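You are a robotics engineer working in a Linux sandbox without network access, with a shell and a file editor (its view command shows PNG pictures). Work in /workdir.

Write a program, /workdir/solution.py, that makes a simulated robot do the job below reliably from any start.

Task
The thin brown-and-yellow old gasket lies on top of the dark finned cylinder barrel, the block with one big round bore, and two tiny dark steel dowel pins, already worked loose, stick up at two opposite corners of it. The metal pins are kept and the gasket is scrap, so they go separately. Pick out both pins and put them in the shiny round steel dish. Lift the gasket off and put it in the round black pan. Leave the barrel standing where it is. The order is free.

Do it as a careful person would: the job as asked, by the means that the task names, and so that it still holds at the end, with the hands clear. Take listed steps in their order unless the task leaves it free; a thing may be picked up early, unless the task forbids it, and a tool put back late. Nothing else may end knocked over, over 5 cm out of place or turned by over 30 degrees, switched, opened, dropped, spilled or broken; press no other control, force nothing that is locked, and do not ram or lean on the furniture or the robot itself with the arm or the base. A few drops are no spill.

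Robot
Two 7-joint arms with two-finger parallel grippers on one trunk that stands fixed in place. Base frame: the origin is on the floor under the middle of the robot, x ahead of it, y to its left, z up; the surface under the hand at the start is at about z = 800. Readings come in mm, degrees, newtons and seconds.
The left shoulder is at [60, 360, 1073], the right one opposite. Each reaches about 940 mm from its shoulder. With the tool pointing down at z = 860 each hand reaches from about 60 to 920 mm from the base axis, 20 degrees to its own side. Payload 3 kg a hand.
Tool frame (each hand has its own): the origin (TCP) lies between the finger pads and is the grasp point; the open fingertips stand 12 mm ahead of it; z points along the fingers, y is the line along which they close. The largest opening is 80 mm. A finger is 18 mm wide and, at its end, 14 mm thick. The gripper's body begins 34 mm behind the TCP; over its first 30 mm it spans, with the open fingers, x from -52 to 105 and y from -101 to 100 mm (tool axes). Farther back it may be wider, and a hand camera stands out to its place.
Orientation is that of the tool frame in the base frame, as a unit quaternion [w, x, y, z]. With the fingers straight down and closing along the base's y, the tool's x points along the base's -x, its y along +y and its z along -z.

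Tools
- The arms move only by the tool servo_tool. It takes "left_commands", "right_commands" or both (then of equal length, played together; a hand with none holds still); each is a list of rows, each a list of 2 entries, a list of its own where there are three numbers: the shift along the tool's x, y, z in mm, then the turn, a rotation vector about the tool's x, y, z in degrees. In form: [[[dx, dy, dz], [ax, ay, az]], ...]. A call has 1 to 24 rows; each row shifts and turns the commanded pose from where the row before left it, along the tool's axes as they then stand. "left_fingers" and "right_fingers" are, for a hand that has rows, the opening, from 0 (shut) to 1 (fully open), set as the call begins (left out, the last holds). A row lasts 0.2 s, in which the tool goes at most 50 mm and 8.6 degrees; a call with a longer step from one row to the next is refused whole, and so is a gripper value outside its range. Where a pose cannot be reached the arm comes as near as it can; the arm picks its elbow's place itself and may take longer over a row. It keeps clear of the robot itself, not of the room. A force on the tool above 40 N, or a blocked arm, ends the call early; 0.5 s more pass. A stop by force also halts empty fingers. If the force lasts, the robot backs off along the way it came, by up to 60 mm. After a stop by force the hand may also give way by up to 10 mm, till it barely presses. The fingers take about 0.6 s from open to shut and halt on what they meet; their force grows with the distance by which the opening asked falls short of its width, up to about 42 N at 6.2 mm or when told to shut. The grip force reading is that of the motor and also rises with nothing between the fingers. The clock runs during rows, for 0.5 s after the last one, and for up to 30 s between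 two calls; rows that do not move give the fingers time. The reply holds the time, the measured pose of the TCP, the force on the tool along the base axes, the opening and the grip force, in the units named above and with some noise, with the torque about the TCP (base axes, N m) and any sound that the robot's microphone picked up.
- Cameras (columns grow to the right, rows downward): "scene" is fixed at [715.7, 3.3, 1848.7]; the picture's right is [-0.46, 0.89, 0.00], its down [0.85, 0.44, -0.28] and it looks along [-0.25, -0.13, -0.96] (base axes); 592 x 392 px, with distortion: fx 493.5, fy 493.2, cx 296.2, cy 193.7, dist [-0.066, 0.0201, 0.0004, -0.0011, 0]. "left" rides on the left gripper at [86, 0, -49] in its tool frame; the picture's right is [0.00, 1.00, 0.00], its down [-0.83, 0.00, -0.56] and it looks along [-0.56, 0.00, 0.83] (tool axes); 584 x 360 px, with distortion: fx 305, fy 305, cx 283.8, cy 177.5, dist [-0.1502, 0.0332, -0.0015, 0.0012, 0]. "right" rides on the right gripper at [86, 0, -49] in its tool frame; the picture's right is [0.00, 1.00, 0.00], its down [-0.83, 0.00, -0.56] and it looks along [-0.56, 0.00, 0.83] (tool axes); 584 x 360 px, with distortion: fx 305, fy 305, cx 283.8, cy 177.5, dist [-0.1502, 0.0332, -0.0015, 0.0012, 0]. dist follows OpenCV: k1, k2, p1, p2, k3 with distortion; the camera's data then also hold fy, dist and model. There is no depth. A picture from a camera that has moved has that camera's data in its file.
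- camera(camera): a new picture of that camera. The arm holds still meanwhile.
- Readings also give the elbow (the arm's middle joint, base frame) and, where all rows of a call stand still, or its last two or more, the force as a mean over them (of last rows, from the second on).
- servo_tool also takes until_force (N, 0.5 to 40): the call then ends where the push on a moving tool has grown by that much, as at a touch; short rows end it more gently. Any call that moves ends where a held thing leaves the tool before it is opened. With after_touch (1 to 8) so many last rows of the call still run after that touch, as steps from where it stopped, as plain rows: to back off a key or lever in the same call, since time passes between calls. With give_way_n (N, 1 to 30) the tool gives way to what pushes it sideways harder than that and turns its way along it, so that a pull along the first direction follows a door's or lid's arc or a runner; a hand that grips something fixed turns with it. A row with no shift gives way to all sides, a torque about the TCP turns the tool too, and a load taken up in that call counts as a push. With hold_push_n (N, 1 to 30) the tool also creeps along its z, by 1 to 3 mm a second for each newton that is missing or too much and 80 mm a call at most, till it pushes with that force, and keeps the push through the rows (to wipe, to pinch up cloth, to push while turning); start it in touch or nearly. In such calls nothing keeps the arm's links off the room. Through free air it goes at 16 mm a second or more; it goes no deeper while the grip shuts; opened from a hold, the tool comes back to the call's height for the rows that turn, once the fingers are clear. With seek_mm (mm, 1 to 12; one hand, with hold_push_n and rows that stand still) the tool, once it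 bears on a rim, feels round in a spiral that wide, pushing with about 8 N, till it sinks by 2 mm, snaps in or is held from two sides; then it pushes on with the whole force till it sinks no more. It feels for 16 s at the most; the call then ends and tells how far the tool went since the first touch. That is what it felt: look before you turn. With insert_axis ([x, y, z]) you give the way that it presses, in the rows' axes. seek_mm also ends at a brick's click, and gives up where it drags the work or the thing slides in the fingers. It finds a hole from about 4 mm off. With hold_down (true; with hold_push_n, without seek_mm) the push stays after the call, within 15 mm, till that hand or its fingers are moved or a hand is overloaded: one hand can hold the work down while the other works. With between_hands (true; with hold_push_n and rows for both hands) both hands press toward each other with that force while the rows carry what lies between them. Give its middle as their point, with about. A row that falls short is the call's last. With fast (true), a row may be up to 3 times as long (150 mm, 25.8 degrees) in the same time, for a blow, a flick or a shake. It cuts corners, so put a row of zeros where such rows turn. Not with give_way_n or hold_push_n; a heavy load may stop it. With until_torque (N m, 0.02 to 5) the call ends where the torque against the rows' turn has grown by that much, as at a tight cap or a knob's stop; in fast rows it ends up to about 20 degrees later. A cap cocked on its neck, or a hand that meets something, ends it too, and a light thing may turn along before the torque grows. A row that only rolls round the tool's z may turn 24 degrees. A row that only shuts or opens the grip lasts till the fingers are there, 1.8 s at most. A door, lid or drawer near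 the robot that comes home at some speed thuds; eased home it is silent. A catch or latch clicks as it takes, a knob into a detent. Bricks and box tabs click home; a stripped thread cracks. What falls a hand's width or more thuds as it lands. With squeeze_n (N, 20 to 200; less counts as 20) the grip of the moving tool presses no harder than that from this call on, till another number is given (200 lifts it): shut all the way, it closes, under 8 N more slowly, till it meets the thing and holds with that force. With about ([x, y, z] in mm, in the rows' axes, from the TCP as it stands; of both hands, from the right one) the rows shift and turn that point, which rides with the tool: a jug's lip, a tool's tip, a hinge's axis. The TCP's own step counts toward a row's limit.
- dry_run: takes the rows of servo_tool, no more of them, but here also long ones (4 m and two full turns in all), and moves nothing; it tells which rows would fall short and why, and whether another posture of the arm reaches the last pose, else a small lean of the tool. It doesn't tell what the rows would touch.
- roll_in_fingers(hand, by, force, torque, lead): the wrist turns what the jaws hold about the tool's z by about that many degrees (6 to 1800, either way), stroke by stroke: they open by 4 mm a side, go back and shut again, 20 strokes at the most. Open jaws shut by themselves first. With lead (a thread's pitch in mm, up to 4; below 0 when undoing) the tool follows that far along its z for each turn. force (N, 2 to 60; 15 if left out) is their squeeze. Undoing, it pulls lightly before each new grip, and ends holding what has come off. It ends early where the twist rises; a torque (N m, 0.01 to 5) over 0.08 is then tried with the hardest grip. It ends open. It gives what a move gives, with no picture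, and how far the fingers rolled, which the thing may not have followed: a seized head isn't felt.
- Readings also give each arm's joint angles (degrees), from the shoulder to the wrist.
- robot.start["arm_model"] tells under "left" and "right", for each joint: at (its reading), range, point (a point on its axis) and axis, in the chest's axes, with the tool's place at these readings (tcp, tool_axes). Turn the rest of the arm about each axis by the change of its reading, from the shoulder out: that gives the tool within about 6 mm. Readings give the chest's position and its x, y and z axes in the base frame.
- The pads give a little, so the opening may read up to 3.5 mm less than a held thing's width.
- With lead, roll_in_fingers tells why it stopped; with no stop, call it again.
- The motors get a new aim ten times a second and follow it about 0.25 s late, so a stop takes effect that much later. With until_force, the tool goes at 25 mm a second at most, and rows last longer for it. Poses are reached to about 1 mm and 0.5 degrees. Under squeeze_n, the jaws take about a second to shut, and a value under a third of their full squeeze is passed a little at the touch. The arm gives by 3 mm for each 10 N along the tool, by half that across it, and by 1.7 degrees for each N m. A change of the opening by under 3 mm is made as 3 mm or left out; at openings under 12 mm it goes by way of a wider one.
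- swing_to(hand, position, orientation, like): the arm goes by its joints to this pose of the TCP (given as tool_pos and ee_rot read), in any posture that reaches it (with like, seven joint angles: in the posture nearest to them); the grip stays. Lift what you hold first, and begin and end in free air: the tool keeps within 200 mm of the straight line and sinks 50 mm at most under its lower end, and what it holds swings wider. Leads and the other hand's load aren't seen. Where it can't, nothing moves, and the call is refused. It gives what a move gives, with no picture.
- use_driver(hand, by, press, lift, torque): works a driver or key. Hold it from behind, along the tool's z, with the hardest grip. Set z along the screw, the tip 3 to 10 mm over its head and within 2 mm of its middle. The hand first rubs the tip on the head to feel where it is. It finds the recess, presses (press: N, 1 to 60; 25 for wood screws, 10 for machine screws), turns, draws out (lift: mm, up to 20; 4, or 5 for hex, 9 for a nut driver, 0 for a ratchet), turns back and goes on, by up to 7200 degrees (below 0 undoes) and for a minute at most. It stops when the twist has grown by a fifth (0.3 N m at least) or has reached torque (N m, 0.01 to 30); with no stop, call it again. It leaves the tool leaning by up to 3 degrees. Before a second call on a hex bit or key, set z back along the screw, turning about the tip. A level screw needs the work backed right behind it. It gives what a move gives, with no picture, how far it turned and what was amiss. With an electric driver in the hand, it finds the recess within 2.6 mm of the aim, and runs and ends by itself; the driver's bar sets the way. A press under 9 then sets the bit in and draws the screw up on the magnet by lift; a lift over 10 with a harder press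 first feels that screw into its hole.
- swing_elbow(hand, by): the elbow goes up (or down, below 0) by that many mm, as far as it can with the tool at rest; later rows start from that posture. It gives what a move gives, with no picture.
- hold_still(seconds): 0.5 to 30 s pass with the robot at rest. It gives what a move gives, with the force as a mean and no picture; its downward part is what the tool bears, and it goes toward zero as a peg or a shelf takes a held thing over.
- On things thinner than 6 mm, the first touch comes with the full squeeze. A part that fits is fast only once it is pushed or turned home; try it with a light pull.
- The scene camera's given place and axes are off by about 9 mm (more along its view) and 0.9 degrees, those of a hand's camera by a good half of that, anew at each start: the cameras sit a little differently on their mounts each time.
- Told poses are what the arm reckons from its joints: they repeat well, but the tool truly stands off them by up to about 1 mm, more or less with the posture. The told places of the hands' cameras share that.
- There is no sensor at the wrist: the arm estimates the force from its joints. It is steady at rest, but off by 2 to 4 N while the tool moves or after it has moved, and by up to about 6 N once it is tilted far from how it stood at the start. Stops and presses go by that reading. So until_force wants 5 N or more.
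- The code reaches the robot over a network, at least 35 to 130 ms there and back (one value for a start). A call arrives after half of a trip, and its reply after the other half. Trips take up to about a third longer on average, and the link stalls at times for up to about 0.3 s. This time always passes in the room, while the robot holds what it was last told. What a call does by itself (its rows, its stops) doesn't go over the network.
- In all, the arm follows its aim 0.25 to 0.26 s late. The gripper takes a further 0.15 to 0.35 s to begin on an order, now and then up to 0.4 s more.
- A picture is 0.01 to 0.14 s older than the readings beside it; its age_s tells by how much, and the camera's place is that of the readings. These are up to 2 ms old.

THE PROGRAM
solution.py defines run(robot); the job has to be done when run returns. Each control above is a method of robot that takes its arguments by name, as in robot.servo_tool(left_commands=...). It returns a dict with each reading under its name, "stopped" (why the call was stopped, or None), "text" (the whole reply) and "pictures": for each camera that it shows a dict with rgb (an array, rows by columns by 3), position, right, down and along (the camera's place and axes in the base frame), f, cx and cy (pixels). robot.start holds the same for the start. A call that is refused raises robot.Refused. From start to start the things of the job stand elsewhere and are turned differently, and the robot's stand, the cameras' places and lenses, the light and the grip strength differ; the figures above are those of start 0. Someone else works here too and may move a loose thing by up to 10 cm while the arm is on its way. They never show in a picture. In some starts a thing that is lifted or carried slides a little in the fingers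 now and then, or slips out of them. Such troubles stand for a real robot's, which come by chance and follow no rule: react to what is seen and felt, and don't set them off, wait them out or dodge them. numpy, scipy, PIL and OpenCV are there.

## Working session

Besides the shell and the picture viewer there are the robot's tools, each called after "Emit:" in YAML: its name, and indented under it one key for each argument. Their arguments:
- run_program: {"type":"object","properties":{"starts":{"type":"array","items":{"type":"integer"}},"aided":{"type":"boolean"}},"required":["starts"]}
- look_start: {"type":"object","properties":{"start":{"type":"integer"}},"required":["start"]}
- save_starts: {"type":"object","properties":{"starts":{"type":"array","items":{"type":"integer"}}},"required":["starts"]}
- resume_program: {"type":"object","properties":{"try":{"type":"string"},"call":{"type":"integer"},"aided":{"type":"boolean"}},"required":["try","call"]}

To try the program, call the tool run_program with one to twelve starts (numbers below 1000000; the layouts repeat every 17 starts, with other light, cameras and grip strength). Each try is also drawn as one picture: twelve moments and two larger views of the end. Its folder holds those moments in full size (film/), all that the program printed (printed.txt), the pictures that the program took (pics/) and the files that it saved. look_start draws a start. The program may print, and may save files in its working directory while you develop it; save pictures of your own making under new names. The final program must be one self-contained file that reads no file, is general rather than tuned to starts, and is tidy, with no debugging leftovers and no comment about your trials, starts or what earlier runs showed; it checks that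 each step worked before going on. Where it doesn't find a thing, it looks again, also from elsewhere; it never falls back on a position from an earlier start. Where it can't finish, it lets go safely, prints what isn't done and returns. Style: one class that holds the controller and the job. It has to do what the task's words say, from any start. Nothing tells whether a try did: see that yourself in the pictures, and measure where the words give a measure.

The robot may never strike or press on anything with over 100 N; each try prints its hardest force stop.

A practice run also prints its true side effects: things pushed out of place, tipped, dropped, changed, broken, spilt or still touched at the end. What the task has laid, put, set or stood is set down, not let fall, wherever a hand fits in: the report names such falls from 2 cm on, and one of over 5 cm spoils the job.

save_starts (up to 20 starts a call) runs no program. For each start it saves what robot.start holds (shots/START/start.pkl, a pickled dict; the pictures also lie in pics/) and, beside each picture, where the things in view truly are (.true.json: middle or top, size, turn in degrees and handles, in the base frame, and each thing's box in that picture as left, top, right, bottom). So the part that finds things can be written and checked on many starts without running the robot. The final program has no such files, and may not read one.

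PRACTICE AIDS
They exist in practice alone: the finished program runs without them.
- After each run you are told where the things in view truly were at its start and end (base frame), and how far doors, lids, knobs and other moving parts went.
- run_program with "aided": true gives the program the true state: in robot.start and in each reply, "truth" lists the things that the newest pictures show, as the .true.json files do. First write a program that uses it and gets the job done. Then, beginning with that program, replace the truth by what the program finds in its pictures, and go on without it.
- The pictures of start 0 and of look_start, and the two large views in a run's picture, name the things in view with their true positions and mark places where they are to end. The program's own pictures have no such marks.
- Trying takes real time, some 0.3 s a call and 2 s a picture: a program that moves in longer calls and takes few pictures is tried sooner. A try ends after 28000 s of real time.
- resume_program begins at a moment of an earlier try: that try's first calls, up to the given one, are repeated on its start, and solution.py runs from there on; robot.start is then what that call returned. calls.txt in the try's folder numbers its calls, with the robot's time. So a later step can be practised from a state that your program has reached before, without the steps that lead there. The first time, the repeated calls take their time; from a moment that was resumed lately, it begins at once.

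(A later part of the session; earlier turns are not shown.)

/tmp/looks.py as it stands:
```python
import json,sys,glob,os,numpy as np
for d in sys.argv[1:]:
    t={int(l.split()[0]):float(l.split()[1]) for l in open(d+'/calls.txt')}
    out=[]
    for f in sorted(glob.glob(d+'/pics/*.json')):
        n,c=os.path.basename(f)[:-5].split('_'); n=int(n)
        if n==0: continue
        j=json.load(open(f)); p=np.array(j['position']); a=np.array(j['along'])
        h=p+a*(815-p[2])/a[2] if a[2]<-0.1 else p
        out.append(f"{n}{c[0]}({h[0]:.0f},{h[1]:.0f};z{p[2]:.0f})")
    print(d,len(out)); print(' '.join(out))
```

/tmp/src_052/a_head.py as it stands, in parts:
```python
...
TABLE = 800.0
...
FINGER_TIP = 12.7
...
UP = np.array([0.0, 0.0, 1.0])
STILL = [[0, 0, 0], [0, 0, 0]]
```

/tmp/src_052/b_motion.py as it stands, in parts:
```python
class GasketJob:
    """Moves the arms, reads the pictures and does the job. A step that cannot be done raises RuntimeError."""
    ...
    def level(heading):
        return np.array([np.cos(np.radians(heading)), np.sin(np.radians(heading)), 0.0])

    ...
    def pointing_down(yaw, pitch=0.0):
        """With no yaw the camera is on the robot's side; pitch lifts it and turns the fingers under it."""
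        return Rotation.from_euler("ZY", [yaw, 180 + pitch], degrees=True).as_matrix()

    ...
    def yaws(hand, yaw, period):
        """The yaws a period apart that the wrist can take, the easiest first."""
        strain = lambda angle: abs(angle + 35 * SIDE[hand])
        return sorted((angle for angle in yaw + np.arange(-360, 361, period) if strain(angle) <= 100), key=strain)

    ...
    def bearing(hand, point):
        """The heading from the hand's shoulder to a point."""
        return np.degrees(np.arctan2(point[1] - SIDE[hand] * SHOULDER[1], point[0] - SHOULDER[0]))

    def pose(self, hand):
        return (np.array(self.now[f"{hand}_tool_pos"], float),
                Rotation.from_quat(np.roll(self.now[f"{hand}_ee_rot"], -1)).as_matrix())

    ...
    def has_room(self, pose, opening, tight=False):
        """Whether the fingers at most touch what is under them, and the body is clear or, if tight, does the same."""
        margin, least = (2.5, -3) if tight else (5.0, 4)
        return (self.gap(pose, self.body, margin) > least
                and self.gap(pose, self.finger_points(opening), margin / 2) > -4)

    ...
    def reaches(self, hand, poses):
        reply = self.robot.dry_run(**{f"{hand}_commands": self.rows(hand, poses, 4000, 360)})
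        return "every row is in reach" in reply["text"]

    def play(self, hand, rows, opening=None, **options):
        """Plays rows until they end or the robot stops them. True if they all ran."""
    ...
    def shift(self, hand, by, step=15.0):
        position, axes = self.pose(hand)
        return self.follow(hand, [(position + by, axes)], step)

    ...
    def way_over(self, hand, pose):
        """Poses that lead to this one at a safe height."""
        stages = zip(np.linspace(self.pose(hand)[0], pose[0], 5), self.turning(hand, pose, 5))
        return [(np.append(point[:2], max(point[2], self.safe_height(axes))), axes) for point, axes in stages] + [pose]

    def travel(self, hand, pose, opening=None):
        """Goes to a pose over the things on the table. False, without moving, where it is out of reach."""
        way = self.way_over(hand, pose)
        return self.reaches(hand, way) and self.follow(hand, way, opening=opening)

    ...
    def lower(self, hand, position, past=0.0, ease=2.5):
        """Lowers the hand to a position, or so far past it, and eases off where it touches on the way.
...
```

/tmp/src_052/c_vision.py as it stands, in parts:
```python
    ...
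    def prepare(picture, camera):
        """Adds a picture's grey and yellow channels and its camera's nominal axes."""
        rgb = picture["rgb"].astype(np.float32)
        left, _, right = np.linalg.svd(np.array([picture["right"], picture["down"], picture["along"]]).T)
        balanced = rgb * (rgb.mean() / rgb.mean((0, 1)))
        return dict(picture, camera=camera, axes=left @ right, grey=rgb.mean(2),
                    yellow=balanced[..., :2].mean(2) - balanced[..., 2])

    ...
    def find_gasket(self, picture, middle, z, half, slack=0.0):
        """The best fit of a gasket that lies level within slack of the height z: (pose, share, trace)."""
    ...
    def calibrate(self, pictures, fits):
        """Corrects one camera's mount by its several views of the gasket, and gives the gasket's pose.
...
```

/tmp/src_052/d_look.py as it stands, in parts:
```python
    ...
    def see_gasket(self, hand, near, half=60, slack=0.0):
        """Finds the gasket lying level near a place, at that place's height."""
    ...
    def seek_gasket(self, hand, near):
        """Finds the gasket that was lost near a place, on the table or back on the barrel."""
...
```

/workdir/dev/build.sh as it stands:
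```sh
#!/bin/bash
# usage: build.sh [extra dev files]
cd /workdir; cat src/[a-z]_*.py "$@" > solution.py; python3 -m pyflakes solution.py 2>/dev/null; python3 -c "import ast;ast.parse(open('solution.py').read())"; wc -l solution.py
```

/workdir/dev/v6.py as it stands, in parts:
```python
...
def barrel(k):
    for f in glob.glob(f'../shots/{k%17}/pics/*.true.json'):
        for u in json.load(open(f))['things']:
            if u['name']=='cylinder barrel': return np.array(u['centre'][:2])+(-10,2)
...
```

View /workdir/runs/053_start158/film.png

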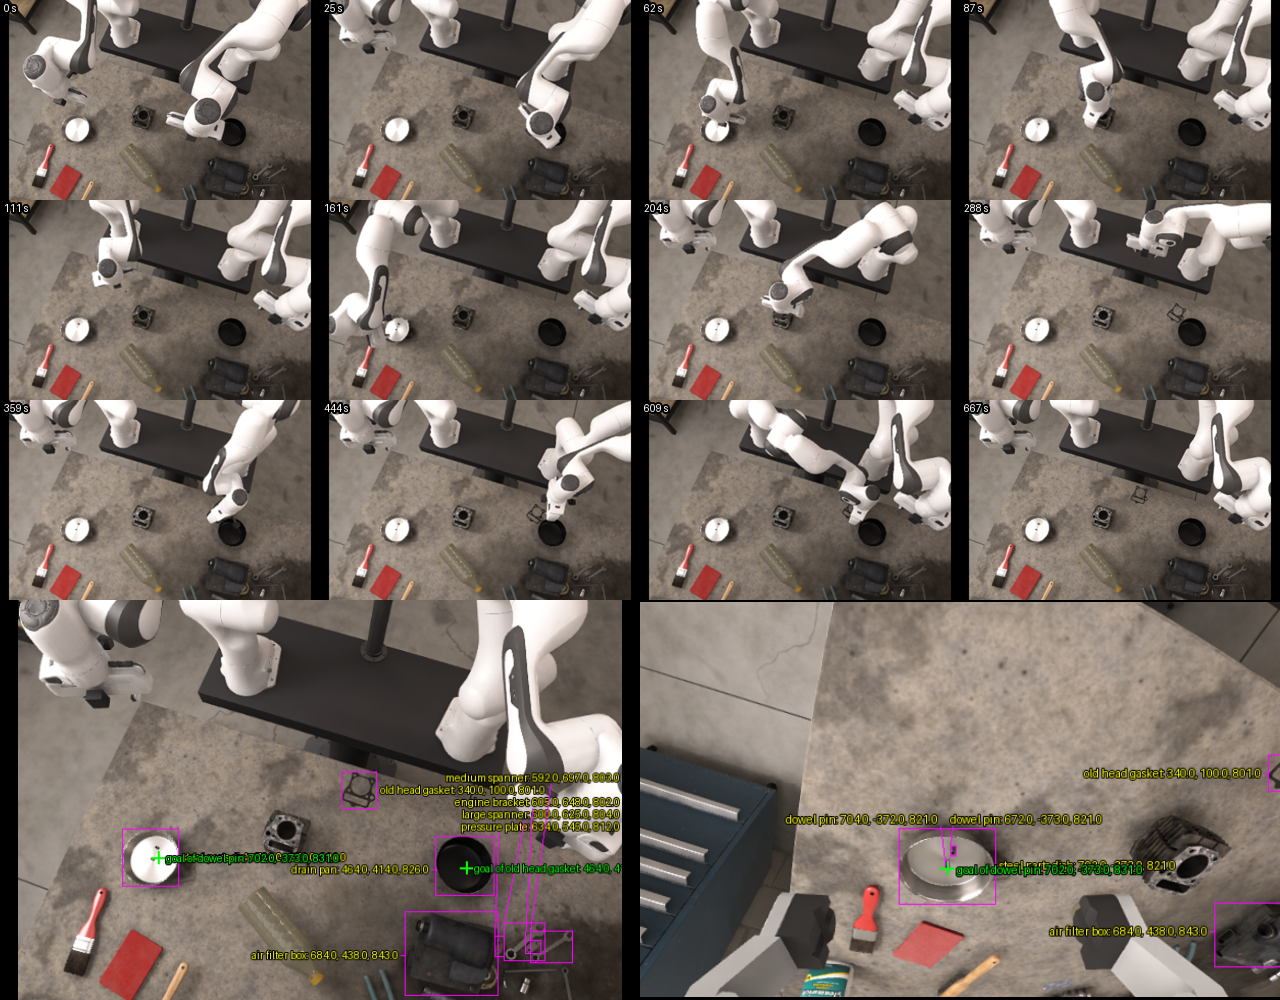

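```bash
cd /workdir && cp solution.py /tmp/solution_053.py; python3 /tmp/looks.py runs/053_start158 runs/053_start156 runs/053_start157 runs/053_start161 runs/053_start162; sed -n 150,215p runs/053_start158/calls.txt | tr '\n' ';'; cat dev/gdrops.py; grep -h "push t" runs/*/log.txt | awk '{print ($0 ~ /stopped/) ? "stop" : "ok"}' | sort | uniq -c; grep -l "push t.*stopped" runs/*/log.txt
```

```text
runs/053_start158 59
7r(696,-43;z1179) 11r(707,-364;z1079) 16r(583,-50;z1053) 21r(677,-334;z1237) 28l(555,253;z1159) 32l(472,402;z1090) 39r(543,-62;z1041) 44r(582,-50;z1018) 49r(542,-2;z1018) 65r(660,-372;z922) 68r(660,-372;z922) 79r(539,-63;z1046) 84r(582,-50;z1022) 89r(539,1;z1022) 107r(431,-214;z1056) 112r(415,-199;z1009) 117r(407,-201;z977) 121r(415,-210;z978) 137r(691,-372;z921) 140r(691,-372;z921) 150r(711,-366;z1078) 155r(702,-374;z1009) 159r(702,-374;z978) 164r(702,-374;z979) 170l(471,398;z1088) 175l(539,-37;z1044) 179l(578,-50;z1022) 183l(538,-99;z1022) 196l(562,-49;z1064) 208l(551,-50;z1060) 220l(548,-51;z1057) 240l(473,400;z1089) 244l(454,414;z977) 249l(457,416;z999) 253l(443,236;z1084) 257l(347,324;z976) 261l(259,58;z1093) 266l(250,59;z1047) 270l(258,70;z1048) 282l(338,306;z977) 294l(340,307;z977) 306l(341,307;z976) 318l(345,286;z984) 330l(343,308;z977) 342l(349,306;z977) 355l(350,307;z976) 374l(349,320;z977) 385l(345,304;z977) 397l(346,282;z983) 411l(349,282;z983) 422l(346,281;z984) 434l(348,281;z983) 446l(352,301;z977) 458l(351,299;z976) 469l(352,300;z976) 481l(351,304;z977) 496r(340,255;z984) 507r(331,189;z984) 519r(320,123;z984)
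runs/053_start156 39
7r(694,-44;z1178) 11r(613,134;z1090) 16r(739,-49;z1054) 21r(676,-334;z1235) 25r(529,-342;z1078) 30r(696,-66;z1052) 35r(740,-53;z1028) 40r(693,0;z1028) 57r(646,-229;z1055) 62r(668,-210;z1009) 66r(659,-213;z978) 71r(668,-222;z979) 87r(483,-348;z922) 92r(476,-352;z922) 97r(535,-349;z1010) 102r(476,-350;z922) 107r(535,-349;z1010) 112r(476,-352;z922) 117r(535,-351;z1011) 131r(689,-65;z1051) 135r(730,-50;z1025) 140r(689,1;z1026) 155r(505,-349;z921) 158r(505,-349;z921) 169r(523,-344;z1079) 173r(518,-349;z1008) 177r(516,-348;z979) 182r(518,-348;z978) 189l(613,119;z1089) 193l(690,-37;z1049) 197l(731,-49;z1024) 202l(690,-100;z1024) 214l(716,-47;z1062) 226l(705,-48;z1057) 238l(702,-47;z1056) 252l(734,91;z1037) 256l(734,91;z1037) 269l(604,121;z1088) 273l(591,127;z976)
runs/053_start157 41
7r(696,-44;z1178) 11r(608,-261;z1078) 16r(526,52;z1055) 21r(677,-333;z1236) 28l(557,256;z1158) 32l(449,275;z1089) 40r(487,39;z1050) 44r(529,52;z1026) 49r(486,104;z1026) 66r(499,-110;z1056) 71r(485,-86;z1009) 75r(477,-88;z977) 80r(486,-99;z978) 99r(499,-109;z1056) 104r(409,-39;z1010) 108r(402,-40;z978) 113r(410,-50;z977) 132r(608,-261;z1078) 137r(602,-266;z1008) 141r(601,-266;z978) 146r(602,-267;z978) 150r(491,38;z1047) 155r(530,50;z1023) 159r(488,101;z1023) 175r(617,-263;z922) 179r(617,-263;z922) 189r(609,-262;z1078) 193r(600,-269;z1009) 197r(601,-269;z978) 202r(599,-268;z978) 208l(451,277;z1089) 213l(488,64;z1046) 217l(530,51;z1022) 221l(488,3;z1022) 234l(512,52;z1061) 246l(506,51;z1057) 257l(499,51;z1055) 272l(582,278;z1036) 275l(582,278;z1036) 288l(455,281;z1089) 292l(437,288;z977)
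runs/053_start161 31
7r(695,-44;z1179) 11r(675,-308;z1077) 16r(631,2;z1054) 21r(674,-333;z1234) 28l(553,253;z1159) 32l(513,361;z1090) 40r(594,-10;z1038) 44r(630,2;z1015) 49r(593,47;z1016) 65r(624,-324;z922) 68r(624,-324;z921) 79r(590,-12;z1045) 84r(630,0;z1022) 89r(588,49;z1022) 107r(658,-322;z920) 110r(658,-322;z920) 121r(677,-316;z1078) 125r(669,-324;z1009) 130r(670,-323;z978) 134r(670,-323;z978) 141l(514,359;z1089) 146l(589,11;z1045) 150l(629,-2;z1021) 155l(588,-50;z1021) 167l(613,-5;z1062) 179l(605,-5;z1057) 192l(600,-4;z1056) 208l(643,393;z1037) 211l(643,393;z1037) 224l(512,361;z1088) 229l(494,368;z977)
runs/053_start162 33
7r(695,-42;z1178) 12r(807,-361;z1078) 19r(578,317;z1015) 24r(582,320;z1056) 29r(582,319;z1102) 33r(685,-57;z1055) 38r(640,-66;z1038) 42r(675,-55;z1014) 47r(638,-11;z1014) 63r(754,-372;z922) 68r(757,-366;z921) 72r(757,-366;z921) 83r(642,-62;z1048) 87r(682,-50;z1022) 92r(639,0;z1022) 110r(788,-365;z921) 113r(788,-365;z921) 124r(807,-360;z1078) 129r(798,-366;z978) 134r(798,-366;z977) 138r(797,-366;z1000) 145l(553,289;z1089) 150l(637,-38;z1045) 154l(679,-49;z1020) 159l(637,-98;z1021) 171l(662,-52;z1060) 183l(652,-50;z1055) 195l(647,-51;z1055) 212l(670,308;z1037) 216l(684,311;z1035) 219l(684,311;z1035) 232l(553,299;z1088) 237l(536,309;z978)
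150 182.0 s dry_run;151 184.6 s servo_tool;152 185.3 s servo_tool;153 185.4 s camera;154 185.5 s dry_run;155 188.9 s servo_tool;156 189.7 s servo_tool;157 189.8 s camera;158 190.3 s dry_run;159 190.4 s dry_run;160 194.2 s servo_tool;161 195.8 s servo_tool;162 197.9 s servo_tool;163 203.3 s servo_tool;164 204.5 s servo_tool;165 204.6 s dry_run;166 207.0 s servo_tool;167 207.8 s servo_tool;168 207.8 s camera;169 208.0 s dry_run;170 208.1 s dry_run;171 210.6 s servo_tool;172 211.9 s servo_tool;173 214.1 s servo_tool;174 216.9 s servo_tool;175 218.1 s servo_tool;176 218.2 s dry_run;177 220.5 s servo_tool;178 221.3 s servo_tool;179 221.4 s camera;180 221.6 s dry_run;181 221.6 s dry_run;182 223.8 s servo_tool;183 225.4 s servo_tool;184 227.7 s servo_tool;185 230.1 s servo_tool;186 231.4 s servo_tool;187 231.5 s dry_run;188 233.7 s servo_tool;189 234.5 s servo_tool;190 234.6 s camera;191 235.8 s servo_tool;192 238.6 s swing_to;193 238.6 s dry_run;194 240.0 s servo_tool;195 242.4 s servo_tool;196 244.9 s servo_tool;197 248.0 s servo_tool;198 251.2 s servo_tool;199 252.2 s servo_tool;200 252.3 s dry_run;201 256.8 s servo_tool;202 257.8 s servo_tool;203 259.0 s servo_tool;204 261.0 s swing_to;205 261.1 s dry_run;206 263.5 s servo_tool;207 264.3 s servo_tool;208 264.4 s camera;209 264.5 s dry_run;210 267.1 s servo_tool;211 267.9 s servo_tool;212 267.9 s camera;213 268.6 s dry_run;214 271.1 s servo_tool;215 272.1 s servo_tool;
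import random
class T(GasketJob):
    fracs = None
    def lay_gasket(self, hand, middle):
        if self.fracs is None:
            r = random.Random(int(self.now['t'] * 10)); self.fracs = [r.uniform(0.05, 0.8)]
        if not self.fracs: return super().lay_gasket(hand, middle)
        f = self.fracs.pop(0)
        position, axes = self.pose(hand); high = self.barrel[2] + 10 + middle[2] + GASKET_RADIUS
        pose = next(self.laying_poses(hand, middle))
        ax = Slerp([0, 1], Rotation.from_matrix([axes, pose[1]]))(f).as_matrix()
        self.follow(hand, [(np.append(position[:2], high), axes), (np.append((position + f * (pose[0] - position))[:2], high), ax)], 16.0)
        self.grip(hand, 30); self.shift(hand, -20 * ax[:, 2]); self.grip(hand, 0)
        print('dropped at', round(f, 2), self.pose(hand)[0], self.now['t'], self.now[hand + '_grip_width'])
    def seek_gasket(self, hand, near):
        r = super().seek_gasket(hand, near); print('seek', r, np.round(self.gasket, 1) if r else ''); return r
def run(robot):
    T(robot).run()
    424 ok
     55 stop
runs/029_start50/log.txt
runs/030_start56/log.txt
runs/030_start60/log.txt
runs/030_start64/log.txt
runs/033_start64/log.txt
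runs/035_start66/log.txt
runs/035_start67/log.txt
runs/035_start70/log.txt
runs/035_start73/log.txt
runs/035_start76/log.txt
runs/041_start121/log.txt
runs/043_start124/log.txt
runs/052_start141/log.txt
```

```bash
cd /workdir && echo real gasket slips; grep -H "follow left.*left the tool" runs/*/log.txt | cut -c1-230; echo; for d in runs/02[5-9]_* runs/03[1-46]_*; do echo == $d; head -c 700 $d/printed.txt; done; grep -h -A1 "push t.*stopped" runs/052_start141/log.txt | head -2 | cut -c1-700
```

```text
real gasket slips
runs/024_start50/log.txt:    follow left ([498.3, 451.8, 996.2],z[0.38, 0.45, -0.81]) 16.00 -> False | t329.5 p[527.6, 304.1, 996.2] F[0.4, -0.3, -0.2] w0.0 the held thing left the tool; t q[13, -13, -6, 152, -85, 26, 24]
runs/028_start50/log.txt:follow left ([531.1, 280.3, 996.2],z[0.66, 0.31, -0.69]) 16.00 -> False | t329.3 p[532.2, 281.2, 996.2] F[0.5, 0.0, 0.0] w0.0 the held thing left the tool; t q[15, -12, -4, 150, -88, 25, 27]
runs/041_start124/log.txt:    follow left ([348.1, 440.5, 995.9],z[0.05, 0.59, -0.81]) 16.00 -> False | t250.0 p[399.2, 245.1, 995.8] F[-1.1, -0.4, 0.7] w0.0 the held thing left the tool; t q[45, -28, -10, 163, -63, 58, 40]
runs/047_start124/log.txt:    follow left ([400.4, 485.2, 997.5],z[0.31, 0.5, -0.81]) 16.00 -> False | t290.0 p[441.5, 187.0, 995.8] F[-0.1, 0.0, -1.6] w0.0 the held thing left the tool; t q[45, -21, -11, 159, -83, 43, 35]
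runs/052_start141/log.txt:    follow left ([440.6, 423.2, 996.9],z[0.4, 0.43, -0.81]) 16.00 -> False | t270.0 p[451.1, 280.7, 996.3] F[-1.2, -1.0, 0.2] w0.0 the held thing left the tool; t q[36, -28, -20, 163, -81, 39, 24]

== runs/025_start50
== runs/026_start50
False
Traceback (most recent call last):
  File "solution.py", line 1128, in run
    J.lay_gasket("left", J.take_gasket("left")); J.park("left"); print(J.gasket_in_pan("left"))
                         ~~~~~~~~~~~~~^^^^^^^^
  File "solution.py", line 1101, in w
    try: r = fn(self, *a, **k)
             ~~^^^^^^^^^^^^^^^
  File "solution.py", line 962, in take_gasket
    if self.gasket[2] < self.barrel[2] - 20:
       ~~~~~~~~~~~^^^
TypeError: 'NoneType' object is not subscript== runs/027_start50
False
Traceback (most recent call last):
  File "solution.py", line 1160, in run
    J.lay_gasket("left", J.take_gasket("left")); J.park("left"); print(J.gasket_in_pan("left"))
                         ~~~~~~~~~~~~~^^^^^^^^
  File "solution.py", line 1133, in w
    try: r = fn(self, *a, **k)
             ~~^^^^^^^^^^^^^^^
  File "solution.py", line 994, in take_gasket
    if self.gasket[2] < self.barrel[2] - 20:
       ~~~~~~~~~~~^^^
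TypeError: 'NoneType' object is not subscript== runs/028_start50
dropped at 0.55 [ 518.5  274.7 1009.4] 334.4 0.0
seek True [478.5 267.7 801.2 136. ]
True
True
== runs/029_start50
dropped at 0.55 [ 518.7  274.3 1009.3] 334.3 0.0
seek True [481.7 235.3 801.2  66. ]
True
True
== runs/031_start64
True [325.  182.  801.2  14. ]
push 9 2.5 -90 hand [0.9 0.  0. ] gasket [-1.  0.  0.] [1.2, 3.4, 8.3] stopped in row 6 (
push 9 2.5 -90 hand [  0.1 -47.3  -0.4] gasket [  3. -40.   2.] [-1.3, 4.0, 7.5] 
push 9 6 90 hand [ 0.5 46.3  0. ] gasket [ 2. 39. -4.] [0.0, -4.2, 9.9] 
push 9 6 -90 hand [ 0.3 -4.7 -0.1] gasket [-1. -2.  0.] [0.8, 0.9, 12.2] stopped in row 7 (
push 4 2.5 -90 hand [ 0.7 -8.7  0.2] gasket [ 0. -4.  0.] [-1.0, 1.6, 1.7] stopped in row 9 (
push 4 2.5 -90 hand [ -0.2 -14.3  -0.1] gasket [-1. -3.  0.] [0.3, 1.8, 0.6] stopped in row 11 
push 4 6 -90 hand [ -0.4 -13.1   0.1] gasket [ 0. -3.  0.] [0.6, 0.8, 0.3] stopped in row 8 (
push 4 6 -90 hand [-0.3 -9.9  0. ] gasket [ 0. -== runs/032_start64
True [325.  183.  801.2  14. ]
0 0 0 -90 0.5 hand [  0. -30.  -1.] gasket [  1. -19.   0.] [-0.3, 5.4, 6.5]  166 9
0 0 0 0 -0.6 hand [7. 0. 0.] gasket [5. 1. 0.] [0.2, 0.5, 0.7] stopped in row 7 ( 166 10
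0 0 0 90 -0.5 hand [ 0. 30. -0.] gasket [ 1. 16. -2.] [0.1, -3.6, 4.3]  169 9
0 0 0 180 -0.1 hand [-28.  -1.  -0.] gasket [-18.  -1.   0.] [2.9, 1.2, 7.3]  172 7
0 -15 0 -90 -0.5 hand [ 0. -4. -0.] gasket [ 1. -4.  0.] [1.1, 0.4, 0.6] stopped in row 7 ( 173 -10
0 -15 0 0 -0.6 hand [ 0.  0. -0.] gasket [0. 0. 0.] [-1.9, -0.5, 5.9] stopped in row 6 ( 173 -10
0 -15 0 90 -0.6 hand [0. 2. 0.] gasket [0. 2. 0.] [-2.6, -0.4, 6.7] stopped in row 6 ( 173 -11
0 -15 0 180 -0.4 hand [-29.  -0.  -0.] gas== runs/033_start64
True [325.  182.  801.2  14. ]
True
== runs/034_start64
True [325.  183.  801.2  14. ]
True
== runs/036_start64
True [326.  180.  801.2  14. ]
(-29, 0) 0.3 (True, np.float64(-0.20000000000004547)) [298.3 172.9 812.5] [-0.1, 1.3, 1.1] w 4.1 0.0 None
   True [322.  178.  801.2  16. ]
(-29, 0) 0.0 (True, np.float64(-0.20000000000004547)) [294.1 170.2 812.5] [-1.0, 2.9, 0.7] w 0.0 0.0 None
   True [321.  176.  801.2  16. ]
(-5, 0) 0.3 (True, np.float64(-0.6000000000000227)) [316.3 174.5 812.1] [0.1, 1.4, 1.2] w 64.8 57.2 None
   True [317.  179.  801.2  18. ]
(-5, 0) 0.0 (True, np.float64(-0.10000000000002274)) [312.1 178.2 812.6] [-1.1, 0.5, 0.0] w 0.0 0.0 None
   True [314.  193.  801.2  18. ]
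(30, 0) 0.2 (True, np.float64(-0.3000000000000682)) [343.5 201.5 812.4] [-0.9, 1.3, 0.4] w 0.0 0.0 stopped in r        push t316.6 p[407.6, 204.3, 813.6] F[-1.2, 0.4, 2.3] T[-0.05, -0.12, -0.12] stopped in row 8 (left hand): the force on the tool passed its limit at 40 N (the readings are from after the stop); the commanded pose is now the measured one || t: 316.6 left_tool_pos: [407.6, 204.3, 813.6] left_ee_rot: [0.002, 0.854, 0.52, -0.001] left_contact_force: [-1.2, 0.4, 2.3] left_torque: [-0.05, -0.12, -0.12] left_grip_width: 39.8 left_gripper_force: 0.1 left_joint angles: [57.0, 9.1, -28.6, 158.5, 18.6, 14.2, -106.7] left_elbow: [159.0, 280.2, 13 
        follow left ([407.6, 204.3, 853.6],z[0.0, -0.0, -1.0]) 15.00 -> True | t317.9 p[407.4, 204.3, 853.8] F[0.3, 0.0, 0.4] w39.8  q[59, 0, -35, 159, -1, 20, -92]
```

```bash
cd /workdir && python3 - <<'E'
import re,glob
for log in sorted(glob.glob('runs/*/log.txt')):
    L=open(log).read().split('\n')
    for i,l in enumerate(L):
        if 'push t' in l and 'p[' in l:
            p=eval(re.search(r'p(\[.*?\])',l)[1])
            if p[2]<830:
                h=next(x for x in L[i::-1] if '> drag_gasket' in x).split()
                q=re.search(r'q(\[.*\])',L[i-1]); 
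                if '035' in log or '04' in log[5:8] or '052' in log: print(log[5:-8],h[2][0],h[3],h[4],p[:2],q and q[1],'STOP'+re.search(r'row (\d+)',l)[1] if 'stopped' in l else '')
E
```

```text
035_start66 l -150.00 80 [495.7, 83.4] None 
035_start66 l -150.00 80 [481.2, 76.9] None 
035_start66 l -165.00 80 [464.0, 91.4] None 
035_start66 l -150.00 80 [434.4, 73.0] None 
035_start66 l 180.00 40.00 [454.9, 78.9] None 
035_start66 l -165.00 40.00 [444.9, 103.4] None 
035_start66 l 180.00 40.00 [438.7, 105.1] None STOP24
035_start66 l 150.00 40.00 [429.2, 87.5] None 
035_start66 l 135.00 40.00 [433.5, 97.2] None 
035_start66 l -135.00 40.00 [435.7, 84.0] None 
035_start66 l 105.00 40.00 [409.7, 107.5] None 
035_start66 l -94.45 62.51 [436.7, 108.1] None STOP10
035_start66 l -94.28 59.32 [433.3, 59.4] None 
035_start66 r -90.37 32.58 [422.3, 66.2] None 
035_start66 r -90.26 23.29 [422.0, 65.6] None 
035_start66 l 179.00 29.12 [414.4, 60.8] None 
035_start66 l 179.00 15.25 [414.7, 59.6] None 
035_start66 l 179.00 10.62 [415.5, 58.7] None 
035_start66 l 179.00 8.31 [414.6, 59.6] None 
035_start66 l 179.00 6.16 [415.6, 59.8] None 
035_start66 l 179.00 5.08 [415.3, 59.2] None 
035_start66 l 179.00 5.56 [415.5, 58.1] None 
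035_start66 l 179.00 4.76 [415.2, 59.7] None 
035_start67 l -105.00 40.00 [497.7, 291.3] None 
035_start67 l -106.36 80 [500.6, 301.1] None STOP7
035_start67 l -106.66 80 [484.7, 243.2] None STOP21
035_start67 l -107.06 80 [489.3, 235.2] None STOP17
035_start67 l -107.53 80 [466.4, 175.2] None 
035_start67 l -109.19 80 [472.1, 178.2] None STOP11
035_start67 l -109.81 80 [447.6, 105.7] None 
035_start67 l -112.20 63.86 [434.0, 69.9] None 
035_start67 l -119.49 22.48 [436.9, 68.7] None 
035_start67 l 180.00 40 [412.9, 55.8] None 
035_start67 l 180.00 16.91 [411.7, 54.7] None 
035_start67 l 180.00 8.11 [410.4, 55.1] None 
035_start67 l 180.00 3.05 [412.2, 54.0] None 
035_start69 r -162.17 43.21 [348.0, 36.7] None 
035_start69 l 180.50 35.72 [357.4, 55.3] None 
035_start69 l 180.50 10.25 [360.0, 40.6] None 
035_start69 l 180.50 4.20 [360.9, 40.5] None 
035_start70 l 180.00 80 [406.1, 129.6] None STOP10
035_start70 r -135.00 40.00 [384.8, 101.5] None 
035_start70 r -134.62 80 [355.5, 59.3] None 
035_start70 r -135.19 32.79 [357.2, 60.6] None 
035_start70 l 180.50 31.27 [336.0, 51.0] None 
035_start70 l 180.50 29.54 [336.4, -10.6] None 
035_start70 l 180.50 5.70 [336.0, -12.9] None 
035_start73 r -138.65 70.88 [333.5, 54.8] None 
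035_start73 r -138.80 23.40 [330.4, 53.1] None 
035_start73 l 180.00 31.47 [309.9, 45.1] None 
035_start73 l 180.00 4.73 [312.4, 42.4] None STOP8
035_start73 l 180.00 3.37 [310.1, 41.3] None 
035_start76 l -150.00 80 [506.2, 155.2] None 
035_start76 l -150.00 80 [450.9, 130.7] None 
035_start76 l -133.19 80 [428.7, 109.5] None STOP16
035_start76 l -134.38 76.26 [395.2, 72.1] None STOP21
035_start76 r -136.67 28.61 [383.8, 60.3] None 
035_start76 l 180.00 32.34 [361.2, 49.4] None 
035_start76 l 180.00 9.85 [360.3, 47.8] None 
041_start121 l 165.00 80 [356.8, 366.1] None 
041_start121 l 165.00 80 [361.0, 364.3] None STOP12
041_start121 l 165.00 80 [353.4, 366.0] None STOP14
041_start121 l 150.00 80 [360.6, 376.0] None STOP13
041_start121 l 150.00 80 [361.5, 375.2] None STOP11
041_start121 l 150.00 80 [378.2, 365.1] None STOP3
041_start121 l 150.00 80 [355.5, 378.7] None STOP13
041_start121 l 150.00 80 [360.7, 376.9] None STOP12
041_start121 l 150.00 80 [356.8, 379.4] None 
041_start121 l -135.00 80 [379.3, 383.0] None STOP4
041_start124 l -118.93 80 [371.3, 135.0] None 
041_start124 r -119.41 80 [365.3, 121.1] None 
041_start124 r -121.42 80 [342.5, 80.4] None 
041_start124 r -120.84 65.52 [327.5, 54.7] None 
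041_start124 r -120.23 46.84 [329.6, 55.9] None 
041_start124 r -120.61 21.19 [328.3, 55.7] None 
041_start124 r -120.74 16.43 [328.2, 56.1] None 
041_start124 l 180.50 27.98 [314.6, 45.6] None 
041_start124 l 180.50 16.01 [314.5, 47.3] None 
041_start124 l 180.50 12.00 [316.1, 46.1] None 
041_start124 l 180.50 11.00 [316.0, 45.6] None 
041_start124 l 180.50 8.50 [315.7, 46.4] None 
041_start124 l 180.50 7.25 [316.1, 46.3] None 
041_start124 l 180.50 7.62 [316.1, 45.7] None 
041_start124 l 180.50 6.81 [315.4, 46.2] None 
043_start124 l -118.66 80 [405.1, 197.2] None STOP8
043_start124 r -118.95 80 [371.4, 135.1] None 
043_start124 r -119.65 80 [349.2, 93.8] None 
043_start124 r -119.45 78.31 [327.1, 55.6] None 
043_start124 r -120.13 58.67 [327.5, 56.5] None 
043_start124 r -120.13 29.33 [327.4, 55.1] None 
043_start124 r -122.52 17.42 [327.8, 54.4] None 
043_start124 r -117.88 14.69 [326.1, 57.3] None 
043_start124 l 180.50 28.91 [315.6, 45.7] None 
043_start124 l 180.50 16.65 [314.7, 44.3] None 
043_start124 l 180.50 14.32 [311.3, 45.1] None 
043_start124 l 180.50 11.15 [309.4, 42.9] None 
043_start124 l 180.50 11.58 [307.6, 43.0] None 
044_start124 l 180.50 22.78 [315.1, 43.2] None 
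044_start124 l 180.50 13.39 [315.4, 42.8] None 
044_start124 l 180.50 11.69 [312.8, 43.3] None 
044_start124 l 180.50 11.85 [309.7, 43.3] None 
044_start124 l 180.50 12.92 [307.7, 41.9] None 
044_start124 l 180.50 11.83 [312.7, 38.8] None 
044_start124 l 180.50 9.25 [313.3, 37.4] None 
044_start124 l 180.50 9.62 [310.2, 37.5] None 
044_start124 l 180.50 12.81 [308.0, 37.7] None 
044_start124 l 180.50 12.41 [303.2, 37.7] None 
047_start124 r -106.57 80 [360.9, 195.6] None 
047_start124 r -107.44 80 [354.5, 167.8] None 
047_start124 r -107.24 80 [336.7, 108.4] None 
047_start124 r -107.26 80 [325.5, 73.0] None 
047_start124 r -105.10 41.78 [320.8, 59.5] None 
047_start124 r -105.66 20.33 [321.1, 59.1] None 
047_start124 l 179.50 34.49 [306.7, 52.0] None 
047_start124 l 179.50 17.24 [306.2, 53.9] None 
047_start124 l 179.50 14.47 [304.3, 53.4] None 
047_start124 l 179.50 15.23 [299.6, 54.0] None 
047_start124 l 179.50 13.63 [296.6, 52.9] None 
052_start141 l -117.20 80 [407.6, 204.3] None STOP8
052_start141 l -117.35 80 [401.5, 190.2] None STOP12
052_start141 l -117.63 80 [396.9, 180.9] None STOP13
052_start141 r -117.68 80 [380.3, 147.1] None STOP21
052_start141 r -115.80 80 [354.0, 105.0] None 
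052_start141 r -116.05 80 [342.3, 79.2] None 
052_start141 r -116.43 79.82 [328.4, 52.8] None 
052_start141 r -116.46 48.86 [328.9, 53.2] None 
052_start141 r -116.97 37.59 [328.6, 51.5] None 
052_start141 l 179.50 29.14 [316.7, 46.2] None 
052_start141 l 179.50 22.88 [318.0, 46.0] None 
052_start141 l 179.50 17.13 [316.1, 45.5] None 
052_start141 l 179.50 17.56 [312.3, 45.1] None 
052_start141 l 179.50 17.09 [309.3, 45.6] None 
052_start141 l 179.50 16.55 [305.7, 46.0] None 
052_start141 l 179.50 17.28 [304.2, 44.4] None 
```

```bash
cd /workdir && for d in 031 032 036; do cut -c1-120 runs/${d}_start64/printed.txt; done; sed -n '/^def run/,$p' runs/032_start64/solution.py | tail -32 | cut -c1-200
```

```text
True [325.  182.  801.2  14. ]
push 9 2.5 -90 hand [0.9 0.  0. ] gasket [-1.  0.  0.] [1.2, 3.4, 8.3] stopped in row 6 (
push 9 2.5 -90 hand [  0.1 -47.3  -0.4] gasket [  3. -40.   2.] [-1.3, 4.0, 7.5] 
push 9 6 90 hand [ 0.5 46.3  0. ] gasket [ 2. 39. -4.] [0.0, -4.2, 9.9] 
push 9 6 -90 hand [ 0.3 -4.7 -0.1] gasket [-1. -2.  0.] [0.8, 0.9, 12.2] stopped in row 7 (
push 4 2.5 -90 hand [ 0.7 -8.7  0.2] gasket [ 0. -4.  0.] [-1.0, 1.6, 1.7] stopped in row 9 (
push 4 2.5 -90 hand [ -0.2 -14.3  -0.1] gasket [-1. -3.  0.] [0.3, 1.8, 0.6] stopped in row 11 
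push 4 6 -90 hand [ -0.4 -13.1   0.1] gasket [ 0. -3.  0.] [0.6, 0.8, 0.3] stopped in row 8 (
push 4 6 -90 hand [-0.3 -9.9  0. ] gasket [ 0. -1.  0.] [-0.6, 1.4, 0.6] stopped in row 8 (
push 16 2.5 -90 hand [ 0.1 -1.3  0. ] gasket [ 0. -2.  0.] [-0.4, 0.4, 0.4] stopped in row 7 (
push 16 2.5 -90 hand [ 0.2 -2.7  0. ] gasket [ 1. -3.  0.] [1.6, 0.8, 0.3] stopped in row 7 (
push 16 6 -90 hand [ 0.2 -0.4 -0.1] gasket [0. 0. 0.] [-2.6, 0.1, 3.1] stopped in row 6 (
push 16 6 -90 hand [ 0.4 -1.6  0.3] gasket [-1. -1.  0.] [-1.2, 0.7, -0.1] stopped in row 6 (
pos 1.0 2.5 -90 hand [  0.2 -38.4  -0.1] gasket [  2. -12.   2.] [-1.1, 1.0, 0.7] stopped in row 20 
pos 1.0 2.5 90 hand [-0.1 47.4  0. ] gasket [ 2. 31. -4.] [1.2, -2.0, 5.0] 
pos 1.0 6 -90 hand [ 0.7 -5.2 -0.1] gasket [ 0. -1.  0.] [-0.6, 0.5, 0.0] stopped in row 6 (
pos 1.0 6 -90 hand [ 0.1 -7.1  0.1] gasket [ 0. -2.  0.] [0.3, 1.8, -0.9] stopped in row 6 (
pos 2.5 2.5 -90 hand [-0.7 -3.8  0. ] gasket [-1. -1.  0.] [-1.3, 1.1, -1.3] stopped in row 6 (
pos 2.5 2.5 -90 hand [ 0.1 -4.6 -0.1] gasket [ 1. -2.  0.] [-0.3, 1.6, 0.2] stopped in row 7 (
pos 2.5 6 -90 hand [ 0.2 -8.9  0.7] gasket [ 0. -4.  0.] [-0.6, 3.2, -1.2] stopped in row 6 (
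pos 2.5 6 -90 hand [ -0.1 -15.2   0.2] gasket [ 0. -6.  0.] [0.6, 1.7, 2.8] stopped in row 8 (
pos 5 2.5 -90 hand [ 0.7 -2.4  0.1] gasket [ 0. -1.  0.] [-0.6, 0.6, 0.8] stopped in row 6 (
pos 5 2.5 -90 hand [ 0.7 -0.7  0. ] gasket [ 1. -1.  2.] [-0.1, 0.2, 3.0] stopped in row 5 (
pos 5 6 -90 hand [ 0.7 -1.7  0.1] gasket [ 0. -1. -2.] [-0.7, -0.3, 1.2] stopped in row 5 (
pos 5 6 -90 hand [ 0.7 -3.   0.3] gasket [ 0. -2.  2.] [-0.3, 1.9, 0.9] stopped in row 6 (
True [325.  183.  801.2  14. ]
0 0 0 -90 0.5 hand [  0. -30.  -1.] gasket [  1. -19.   0.] [-0.3, 5.4, 6.5]  166 9
0 0 0 0 -0.6 hand [7. 0. 0.] gasket [5. 1. 0.] [0.2, 0.5, 0.7] stopped in row 7 ( 166 10
0 0 0 90 -0.5 hand [ 0. 30. -0.] gasket [ 1. 16. -2.] [0.1, -3.6, 4.3]  169 9
0 0 0 180 -0.1 hand [-28.  -1.  -0.] gasket [-18.  -1.   0.] [2.9, 1.2, 7.3]  172 7
0 -15 0 -90 -0.5 hand [ 0. -4. -0.] gasket [ 1. -4.  0.] [1.1, 0.4, 0.6] stopped in row 7 ( 173 -10
0 -15 0 0 -0.6 hand [ 0.  0. -0.] gasket [0. 0. 0.] [-1.9, -0.5, 5.9] stopped in row 6 ( 173 -10
0 -15 0 90 -0.6 hand [0. 2. 0.] gasket [0. 2. 0.] [-2.6, -0.4, 6.7] stopped in row 6 ( 173 -11
0 -15 0 180 -0.4 hand [-29.  -0.  -0.] gasket [-25.   0.   2.] [2.1, 0.6, 4.5]  174 -13
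-30 -25 0 -90 -1.2 hand [ -6. -28.  -1.] gasket [ -4. -25.  -2.] [0.5, 8.2, 14.1]  158 0
-30 -25 0 0 -3.0 hand [-0. -0. -1.] gasket [0. 0. 0.] [-2.2, 0.6, 6.3] stopped in row 5 ( 170 9
-30 -25 0 90 -3.2 hand [-15.  26.   4.] gasket [-4.  8.  2.] [0.3, 0.2, -0.4]  173 11
-30 -25 0 180 -4.0 hand [-25. -14.   9.] gasket [ 0. -1.  0.] [-0.4, 1.1, 0.0]  170 16
0 0 20 -90 -0.4 hand [  0. -29.   0.] gasket [  1. -29.   0.] [0.3, 4.8, 6.8]  164 39
0 0 20 0 -0.3 hand [19.  0.  0.] gasket [17. -1.  0.] [0.0, 1.2, 0.2] stopped in row 12  162 38
0 0 20 90 -0.2 hand [ 0. 30. -0.] gasket [ 1. 16. -4.] [-0.1, -3.5, 8.2]  165 35
0 0 20 180 -0.1 hand [-31.   0.  -2.] gasket [-24.  -1.   0.] [0.9, 0.2, 0.8]  167 32
60 0 0 -90 -0.1 hand [  0. -30.   0.] gasket [  0. -23.   0.] [0.8, 4.2, 7.3]  160 47
60 0 0 0 -0.0 hand [13.  1.  0.] gasket [4. 0. 0.] [-0.8, -0.5, 0.7] stopped in row 9 ( 160 46
60 0 0 90 -0.0 hand [-0.  9. -0.] gasket [1. 3. 0.] [-1.3, 0.3, -1.3] stopped in row 8 ( 162 45
60 0 0 180 -0.3 hand [-29.  -0.  -0.] gasket [-24.   0.   0.] [4.0, 1.6, 6.4]  164 42
0 0 None -90 -7.0 hand [  0. -30.  -3.] gasket [0. 0. 0.] [0.2, 2.6, -0.3]  139 37
0 0 None 0 -7.3 hand [ 4. -1. -2.] gasket [0. 0. 0.] [-5.8, 2.2, 3.2] stopped in row 11  143 35
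0 0 None 90 -6.7 hand [-1. 30. -2.] gasket [0. 0. 0.] [0.6, 0.6, 0.2]  148 30
0 0 None 180 -6.6 hand [-30.   1.  -2.] gasket [0. 0. 0.] [0.0, 0.5, 0.6]  146 30
True [326.  180.  801.2  14. ]
(-29, 0) 0.3 (True, np.float64(-0.20000000000004547)) [298.3 172.9 812.5] [-0.1, 1.3, 1.1] w 4.1 0.0 None
   True [322.  178.  801.2  16. ]
(-29, 0) 0.0 (True, np.float64(-0.20000000000004547)) [294.1 170.2 812.5] [-1.0, 2.9, 0.7] w 0.0 0.0 None
   True [321.  176.  801.2  16. ]
(-5, 0) 0.3 (True, np.float64(-0.6000000000000227)) [316.3 174.5 812.1] [0.1, 1.4, 1.2] w 64.8 57.2 None
   True [317.  179.  801.2  18. ]
(-5, 0) 0.0 (True, np.float64(-0.10000000000002274)) [312.1 178.2 812.6] [-1.1, 0.5, 0.0] w 0.0 0.0 None
   True [314.  193.  801.2  18. ]
(30, 0) 0.2 (True, np.float64(-0.3000000000000682)) [343.5 201.5 812.4] [-0.9, 1.3, 0.4] w 0.0 0.0 stopped in row 2 (rig
   True [315.  192.  801.2  18. ]
(-29, 0) -0.6 (True, np.float64(-0.3000000000000682)) [287.6 183.5 812.5] [0.7, 0.0, 1.1] w 8.4 8.4 stopped in row 1 (ri
   True [314.  191.  801.2  20. ]
def run(robot):
    GasketJob(robot).run()

def run(robot):
    J = GasketJob(robot); h = 'left'
    J.barrel = np.array([529.5, 48.2, 889.1, 0.5]); J.vessels = {'dish': np.array([492., -384, 841]), 'pan': np.array([385., 369, 853])}
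    J.mount['left'] = np.array([0.1, 4.1, 2.2, 0.3, 0.0, 0.1])
    print(J.seek_gasket(h, np.array([330, 180, 800.])), J.gasket)
    for yaw, pitch, off in ((0, 0, 0), (0, -15, 0), (-30, -25, 0), (0, 0, 20), (60, 0, 0), (0, 0, None)):
      for heading in (-90, 0, 90, 180):
        way = 30 * J.level(heading); axes = J.pointing_down(yaw, pitch)
        position = J.gasket[:3] - (off or 0) * J.level(yaw) + (0 if off is not None else np.array([0, -150, 0]))
        position = position - axes @ (-np.sign(pitch) * 8, 0, FINGER_TIP); position[2] = 801.2 - np.min(J.finger_points(0) @ axes[2])
        J.travel(h, (position + 25 * UP, axes), 40.0); r = J.lower(h, position, 7, ease=0)
        n = 10; rows = [[(way @ axes / n).tolist(), [0, 0, 0]]] * n
        p0 = J.pose(h)[0]
        J.play(h, [[[0, 0, 0], [0, 0, 0]]] * 0 + [[(-0.7 * axes[2]).tolist(), [0, 0, 0]]] * 3 + rows)
        st = (J.now['stopped'] or '')[:18]; F = J.now[h + '_contact_force']; p1 = J.pose(h)[0]; q = J.now[h + '_joint angles']
        J.shift(h, 40 * UP); g = J.gasket.copy()
        if off is not None: J.see_gasket(h, g[:3] + way / 2, 80)
        print(yaw, pitch, off, heading, round(r[1], 1), 'hand', np.round(p1 - p0), 'gasket', np.round(J.gasket - g)[[0, 1, 3]], F, st, int(q[3]), int(q[5]))
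```

```bash
cd /workdir && cat > dev/hook.py <<'E'

def run(robot):
    J = GasketJob(robot); h = 'left'
    J.barrel = np.array([545., -44.5, 889.1, -90+90]); J.vessels = {'dish': np.array([702., -373, 841]), 'pan': np.array([464., 414, 853])}
    J.barrel = np.array([546.5, -50, 889.1, 0]); J.barrel[0] = 534
    print(J.seek_gasket(h, np.array([440, 280, 800.])), np.round(J.gasket))
    tests = [(0.3, 3, -110), (0.3, 3, 70), (0.6, 3, -110), (0.6, 3, 70), (0.0, 3, -110), (0.0, 3, 70), (0.3, 8, -110), (0.3, 8, 70),
             (0.6, 8, 180), (0.6, 8, 0), (0.9, 3, -110), (0.3, 3, 180), (0.3, 3, 0)]
    for up, step, heading in tests:
        way = 50 * J.level(heading)
        for yaw in sorted(J.yaws(h, 0, 15), key=lambda y: abs(y - J.bearing(h, J.gasket))):
            axes = J.pointing_down(yaw); position = np.append(J.gasket[:2], TABLE + FINGER_TIP) + 5 * J.level(heading)
            if all(J.has_room((position + s * way, axes), 0) for s in (0, 1)) and J.reaches(h, J.way_over(h, (position + 25 * UP, axes)) + [(position, axes), (position + way, axes)]): break
        else: print('no room'); continue
        J.travel(h, (position + 25 * UP, axes), 0.0); r = J.lower(h, position, 7, ease=0)
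        p0, ax = J.pose(h); n = int(50 / step)
        J.play(h, [[(up * UP @ ax).tolist(), [0, 0, 0]], STILL] + [[(way @ ax / n).tolist(), [0, 0, 0]]] * n)
        st = (J.now['stopped'] or '')[:18]; F = J.now[h + '_contact_force']; p1 = J.pose(h)[0]; q = J.now[h + '_joint angles']
        J.shift(h, 40 * UP); g = J.gasket.copy()
        ok = J.see_gasket(h, g[:3] + way / 2, 80)
        print(up, step, heading, 'yaw', yaw, round(r[1], 1), 'hand', np.round(p1 - p0, 1), 'gasket', ok, np.round(J.gasket - g)[[0, 1, 3]], F, st, int(q[3]), int(q[5]))
    print(np.round(J.gasket))
E
grep -m1 calibrate runs/052_start141/log.txt | cut -c1-120; dev/build.sh dev/hook.py
```

```text
        calibrate  -> ([529.6, -49.9, 888.7, -0.1],0.91) mount [-0.8, 5.2, -2.4, -0.2, -0.0, 0.0]
1177 solution.py
```

Emit:
resume_program:
  try: "053_start158"
  call: 204

```text
start 158: the program ran to its end; ended at 395 s after 100 calls; force stops 1, the hardest at 40 N; side effects: none; picture: runs/054_start158/film.png
truly, at the start (base frame, mm): dowel pin middle [545.0, -80.0, 896.0], turned -90.0 degrees; steel parts dish middle [702.0, -373.0, 821.0], turned 74.0 degrees; dowel pin middle [515.0, -20.0, 896.0], turned -90.0 degrees; old head gasket middle [545.0, -56.0, 889.0], turned -90.0 degrees; drain pan middle [464.0, 414.0, 826.0], turned -136.0 degrees; cylinder barrel middle [540.0, -52.0, 844.0], turned -90.0 degrees; petrol bottle middle [782.0, 29.0, 843.0], turned 149.0 degrees; bottle cap middle [847.0, 138.0, 843.0], turned 149.0 degrees; air filter box middle [684.0, 438.0, 843.0], turned -90.0 degrees
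truly, at the end (base frame, mm): dowel pin middle [672.0, -373.0, 821.0], turned -121.0 degrees; steel parts dish middle [702.0, -373.0, 821.0], turned 74.0 degrees; dowel pin middle [704.0, -372.0, 821.0], turned -133.0 degrees; old head gasket middle [374.0, 315.0, 801.0], turned 90.0 degrees; drain pan middle [464.0, 414.0, 826.0], turned -136.0 degrees; air filter box middle [684.0, 438.0, 843.0], turned -90.0 degrees; pressure plate middle [634.0, 545.0, 812.0], turned -90.0 degrees; cylinder barrel middle [540.0, -52.0, 844.0], turned -90.0 degrees; large spanner middle [600.0, 625.0, 804.0], turned 144.0 degrees
True [366. 315. 801. -18.]
0.3 3 -110 yaw 45 0.5 hand [-18.  -45.9   0.2] gasket True [-1. -1.  0.] [0.3, 2.4, -0.8]  170 10
no room
0.6 3 -110 yaw 15 0.6 hand [-17.1 -47.5   0.6] gasket True [0. 1. 0.] [0.3, 2.0, -0.5]  171 9
no room
0.0 3 -110 yaw 15 0.7 hand [-17.4 -47.3   0.2] gasket True [0. 1. 0.] [0.2, 3.0, -0.2]  164 36
no room
0.3 8 -110 yaw 15 0.7 hand [-16.4 -47.2   0.3] gasket True [ 0. -0.  0.] [1.3, 2.8, -0.6]  164 44
no room
0.6 8 180 yaw 15 -0.5 hand [-49.8   0.2   0.7] gasket True [-39.   0.   8.] [1.3, 0.9, 0.3]  172 38
no room
0.9 3 -110 yaw -15 -0.4 hand [-17.4 -47.2   0.8] gasket True [-11.  -2.   0.] [-0.5, 2.2, -0.9]  170 70
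no room
0.3 3 0 yaw 15 -0.5 hand [49.7 -0.1  0.4] gasket True [ 48. -11.  10.] [-1.3, 1.0, 0.3]  162 76
[365. 301. 801.   0.]
```

```bash
cd /workdir && cat > dev/mountof.py <<'E'
import sys,json
exec(open('/tmp/solution_053.py').read())
class R: start={}
J=GasketJob(R()); d=sys.argv[1]
def load(n,c):
    j=json.load(open(f'{d}/pics/{n:03d}_{c}.json')); j={k:(np.array(v) if isinstance(v,list) else v) for k,v in j.items()}
    j['rgb']=cv2.imread(f'{d}/pics/{n:03d}_{c}.png')[...,::-1].copy(); return J.prepare(j,c)
for c,ns in (('left',(175,179,183)),('right',(79,84,89))):
    P=[load(n,c) for n in ns]; fits=[J.find_gasket(p,np.array([530,-50,888.]),888,110,slack=12) for p in P]
    print(c,J.calibrate(P,fits),np.round(J.mount[c],2).tolist())
E
python3 dev/mountof.py runs/053_start158
```

```text
left (array([ 5.28082692e+02, -4.96258140e+01,  8.91546348e+02, -5.01100675e-02]), np.float64(0.8634686346863468)) [5.1, -4.93, 6.2, -0.12, 0.16, 0.1]
right (array([ 5.30440120e+02, -5.00161634e+01,  8.89750894e+02, -2.10573707e-01]), np.float64(0.9188191881918819)) [-1.02, 1.11, -5.69, 0.13, 0.14, 0.11]
```

```bash
cd /workdir && python3 - <<'E'
s=open('dev/hook.py').read()
s=s.replace("J.barrel = np.array([546.5, -50, 889.1, 0]); J.barrel[0] = 534","J.barrel = np.array([529., -50, 889.1, 0]); J.mount = {'left': np.array([5.1, -4.93, 6.2, -0.12, 0.16, 0.1]), 'right': np.array([-1.02, 1.11, -5.69, 0.13, 0.14, 0.11])}")
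s=s.replace(" + 5 * J.level(heading)","")
a=s.index("    tests ="); b=s.index("    for up, step")
s=s[:a]+"    tests = [(0.3, 3, -80), (0.3, 3, 100), (0.6, 3, -80), (0.6, 3, 100), (0.0, 3, -80), (0.0, 3, 100), (0.3, 8, -80), (0.3, 8, 100), (0.5, 8, -80), (0.5, 5, 0), (0.5, 5, 180), (0.3, 5, 0), (0.3, 5, 180), (0.4, 5, -90), (0.4, 5, -90), (0.4, 5, -90), (0.4, 5, -90)]\n"+s[b:]
s=s.replace("way = 50 *","way = 60 *").replace("int(50 / step)","int(60 / step)")
open('dev/hook.py','w').write(s)
E
dev/build.sh dev/hook.py
```

```text
1176 solution.py
```

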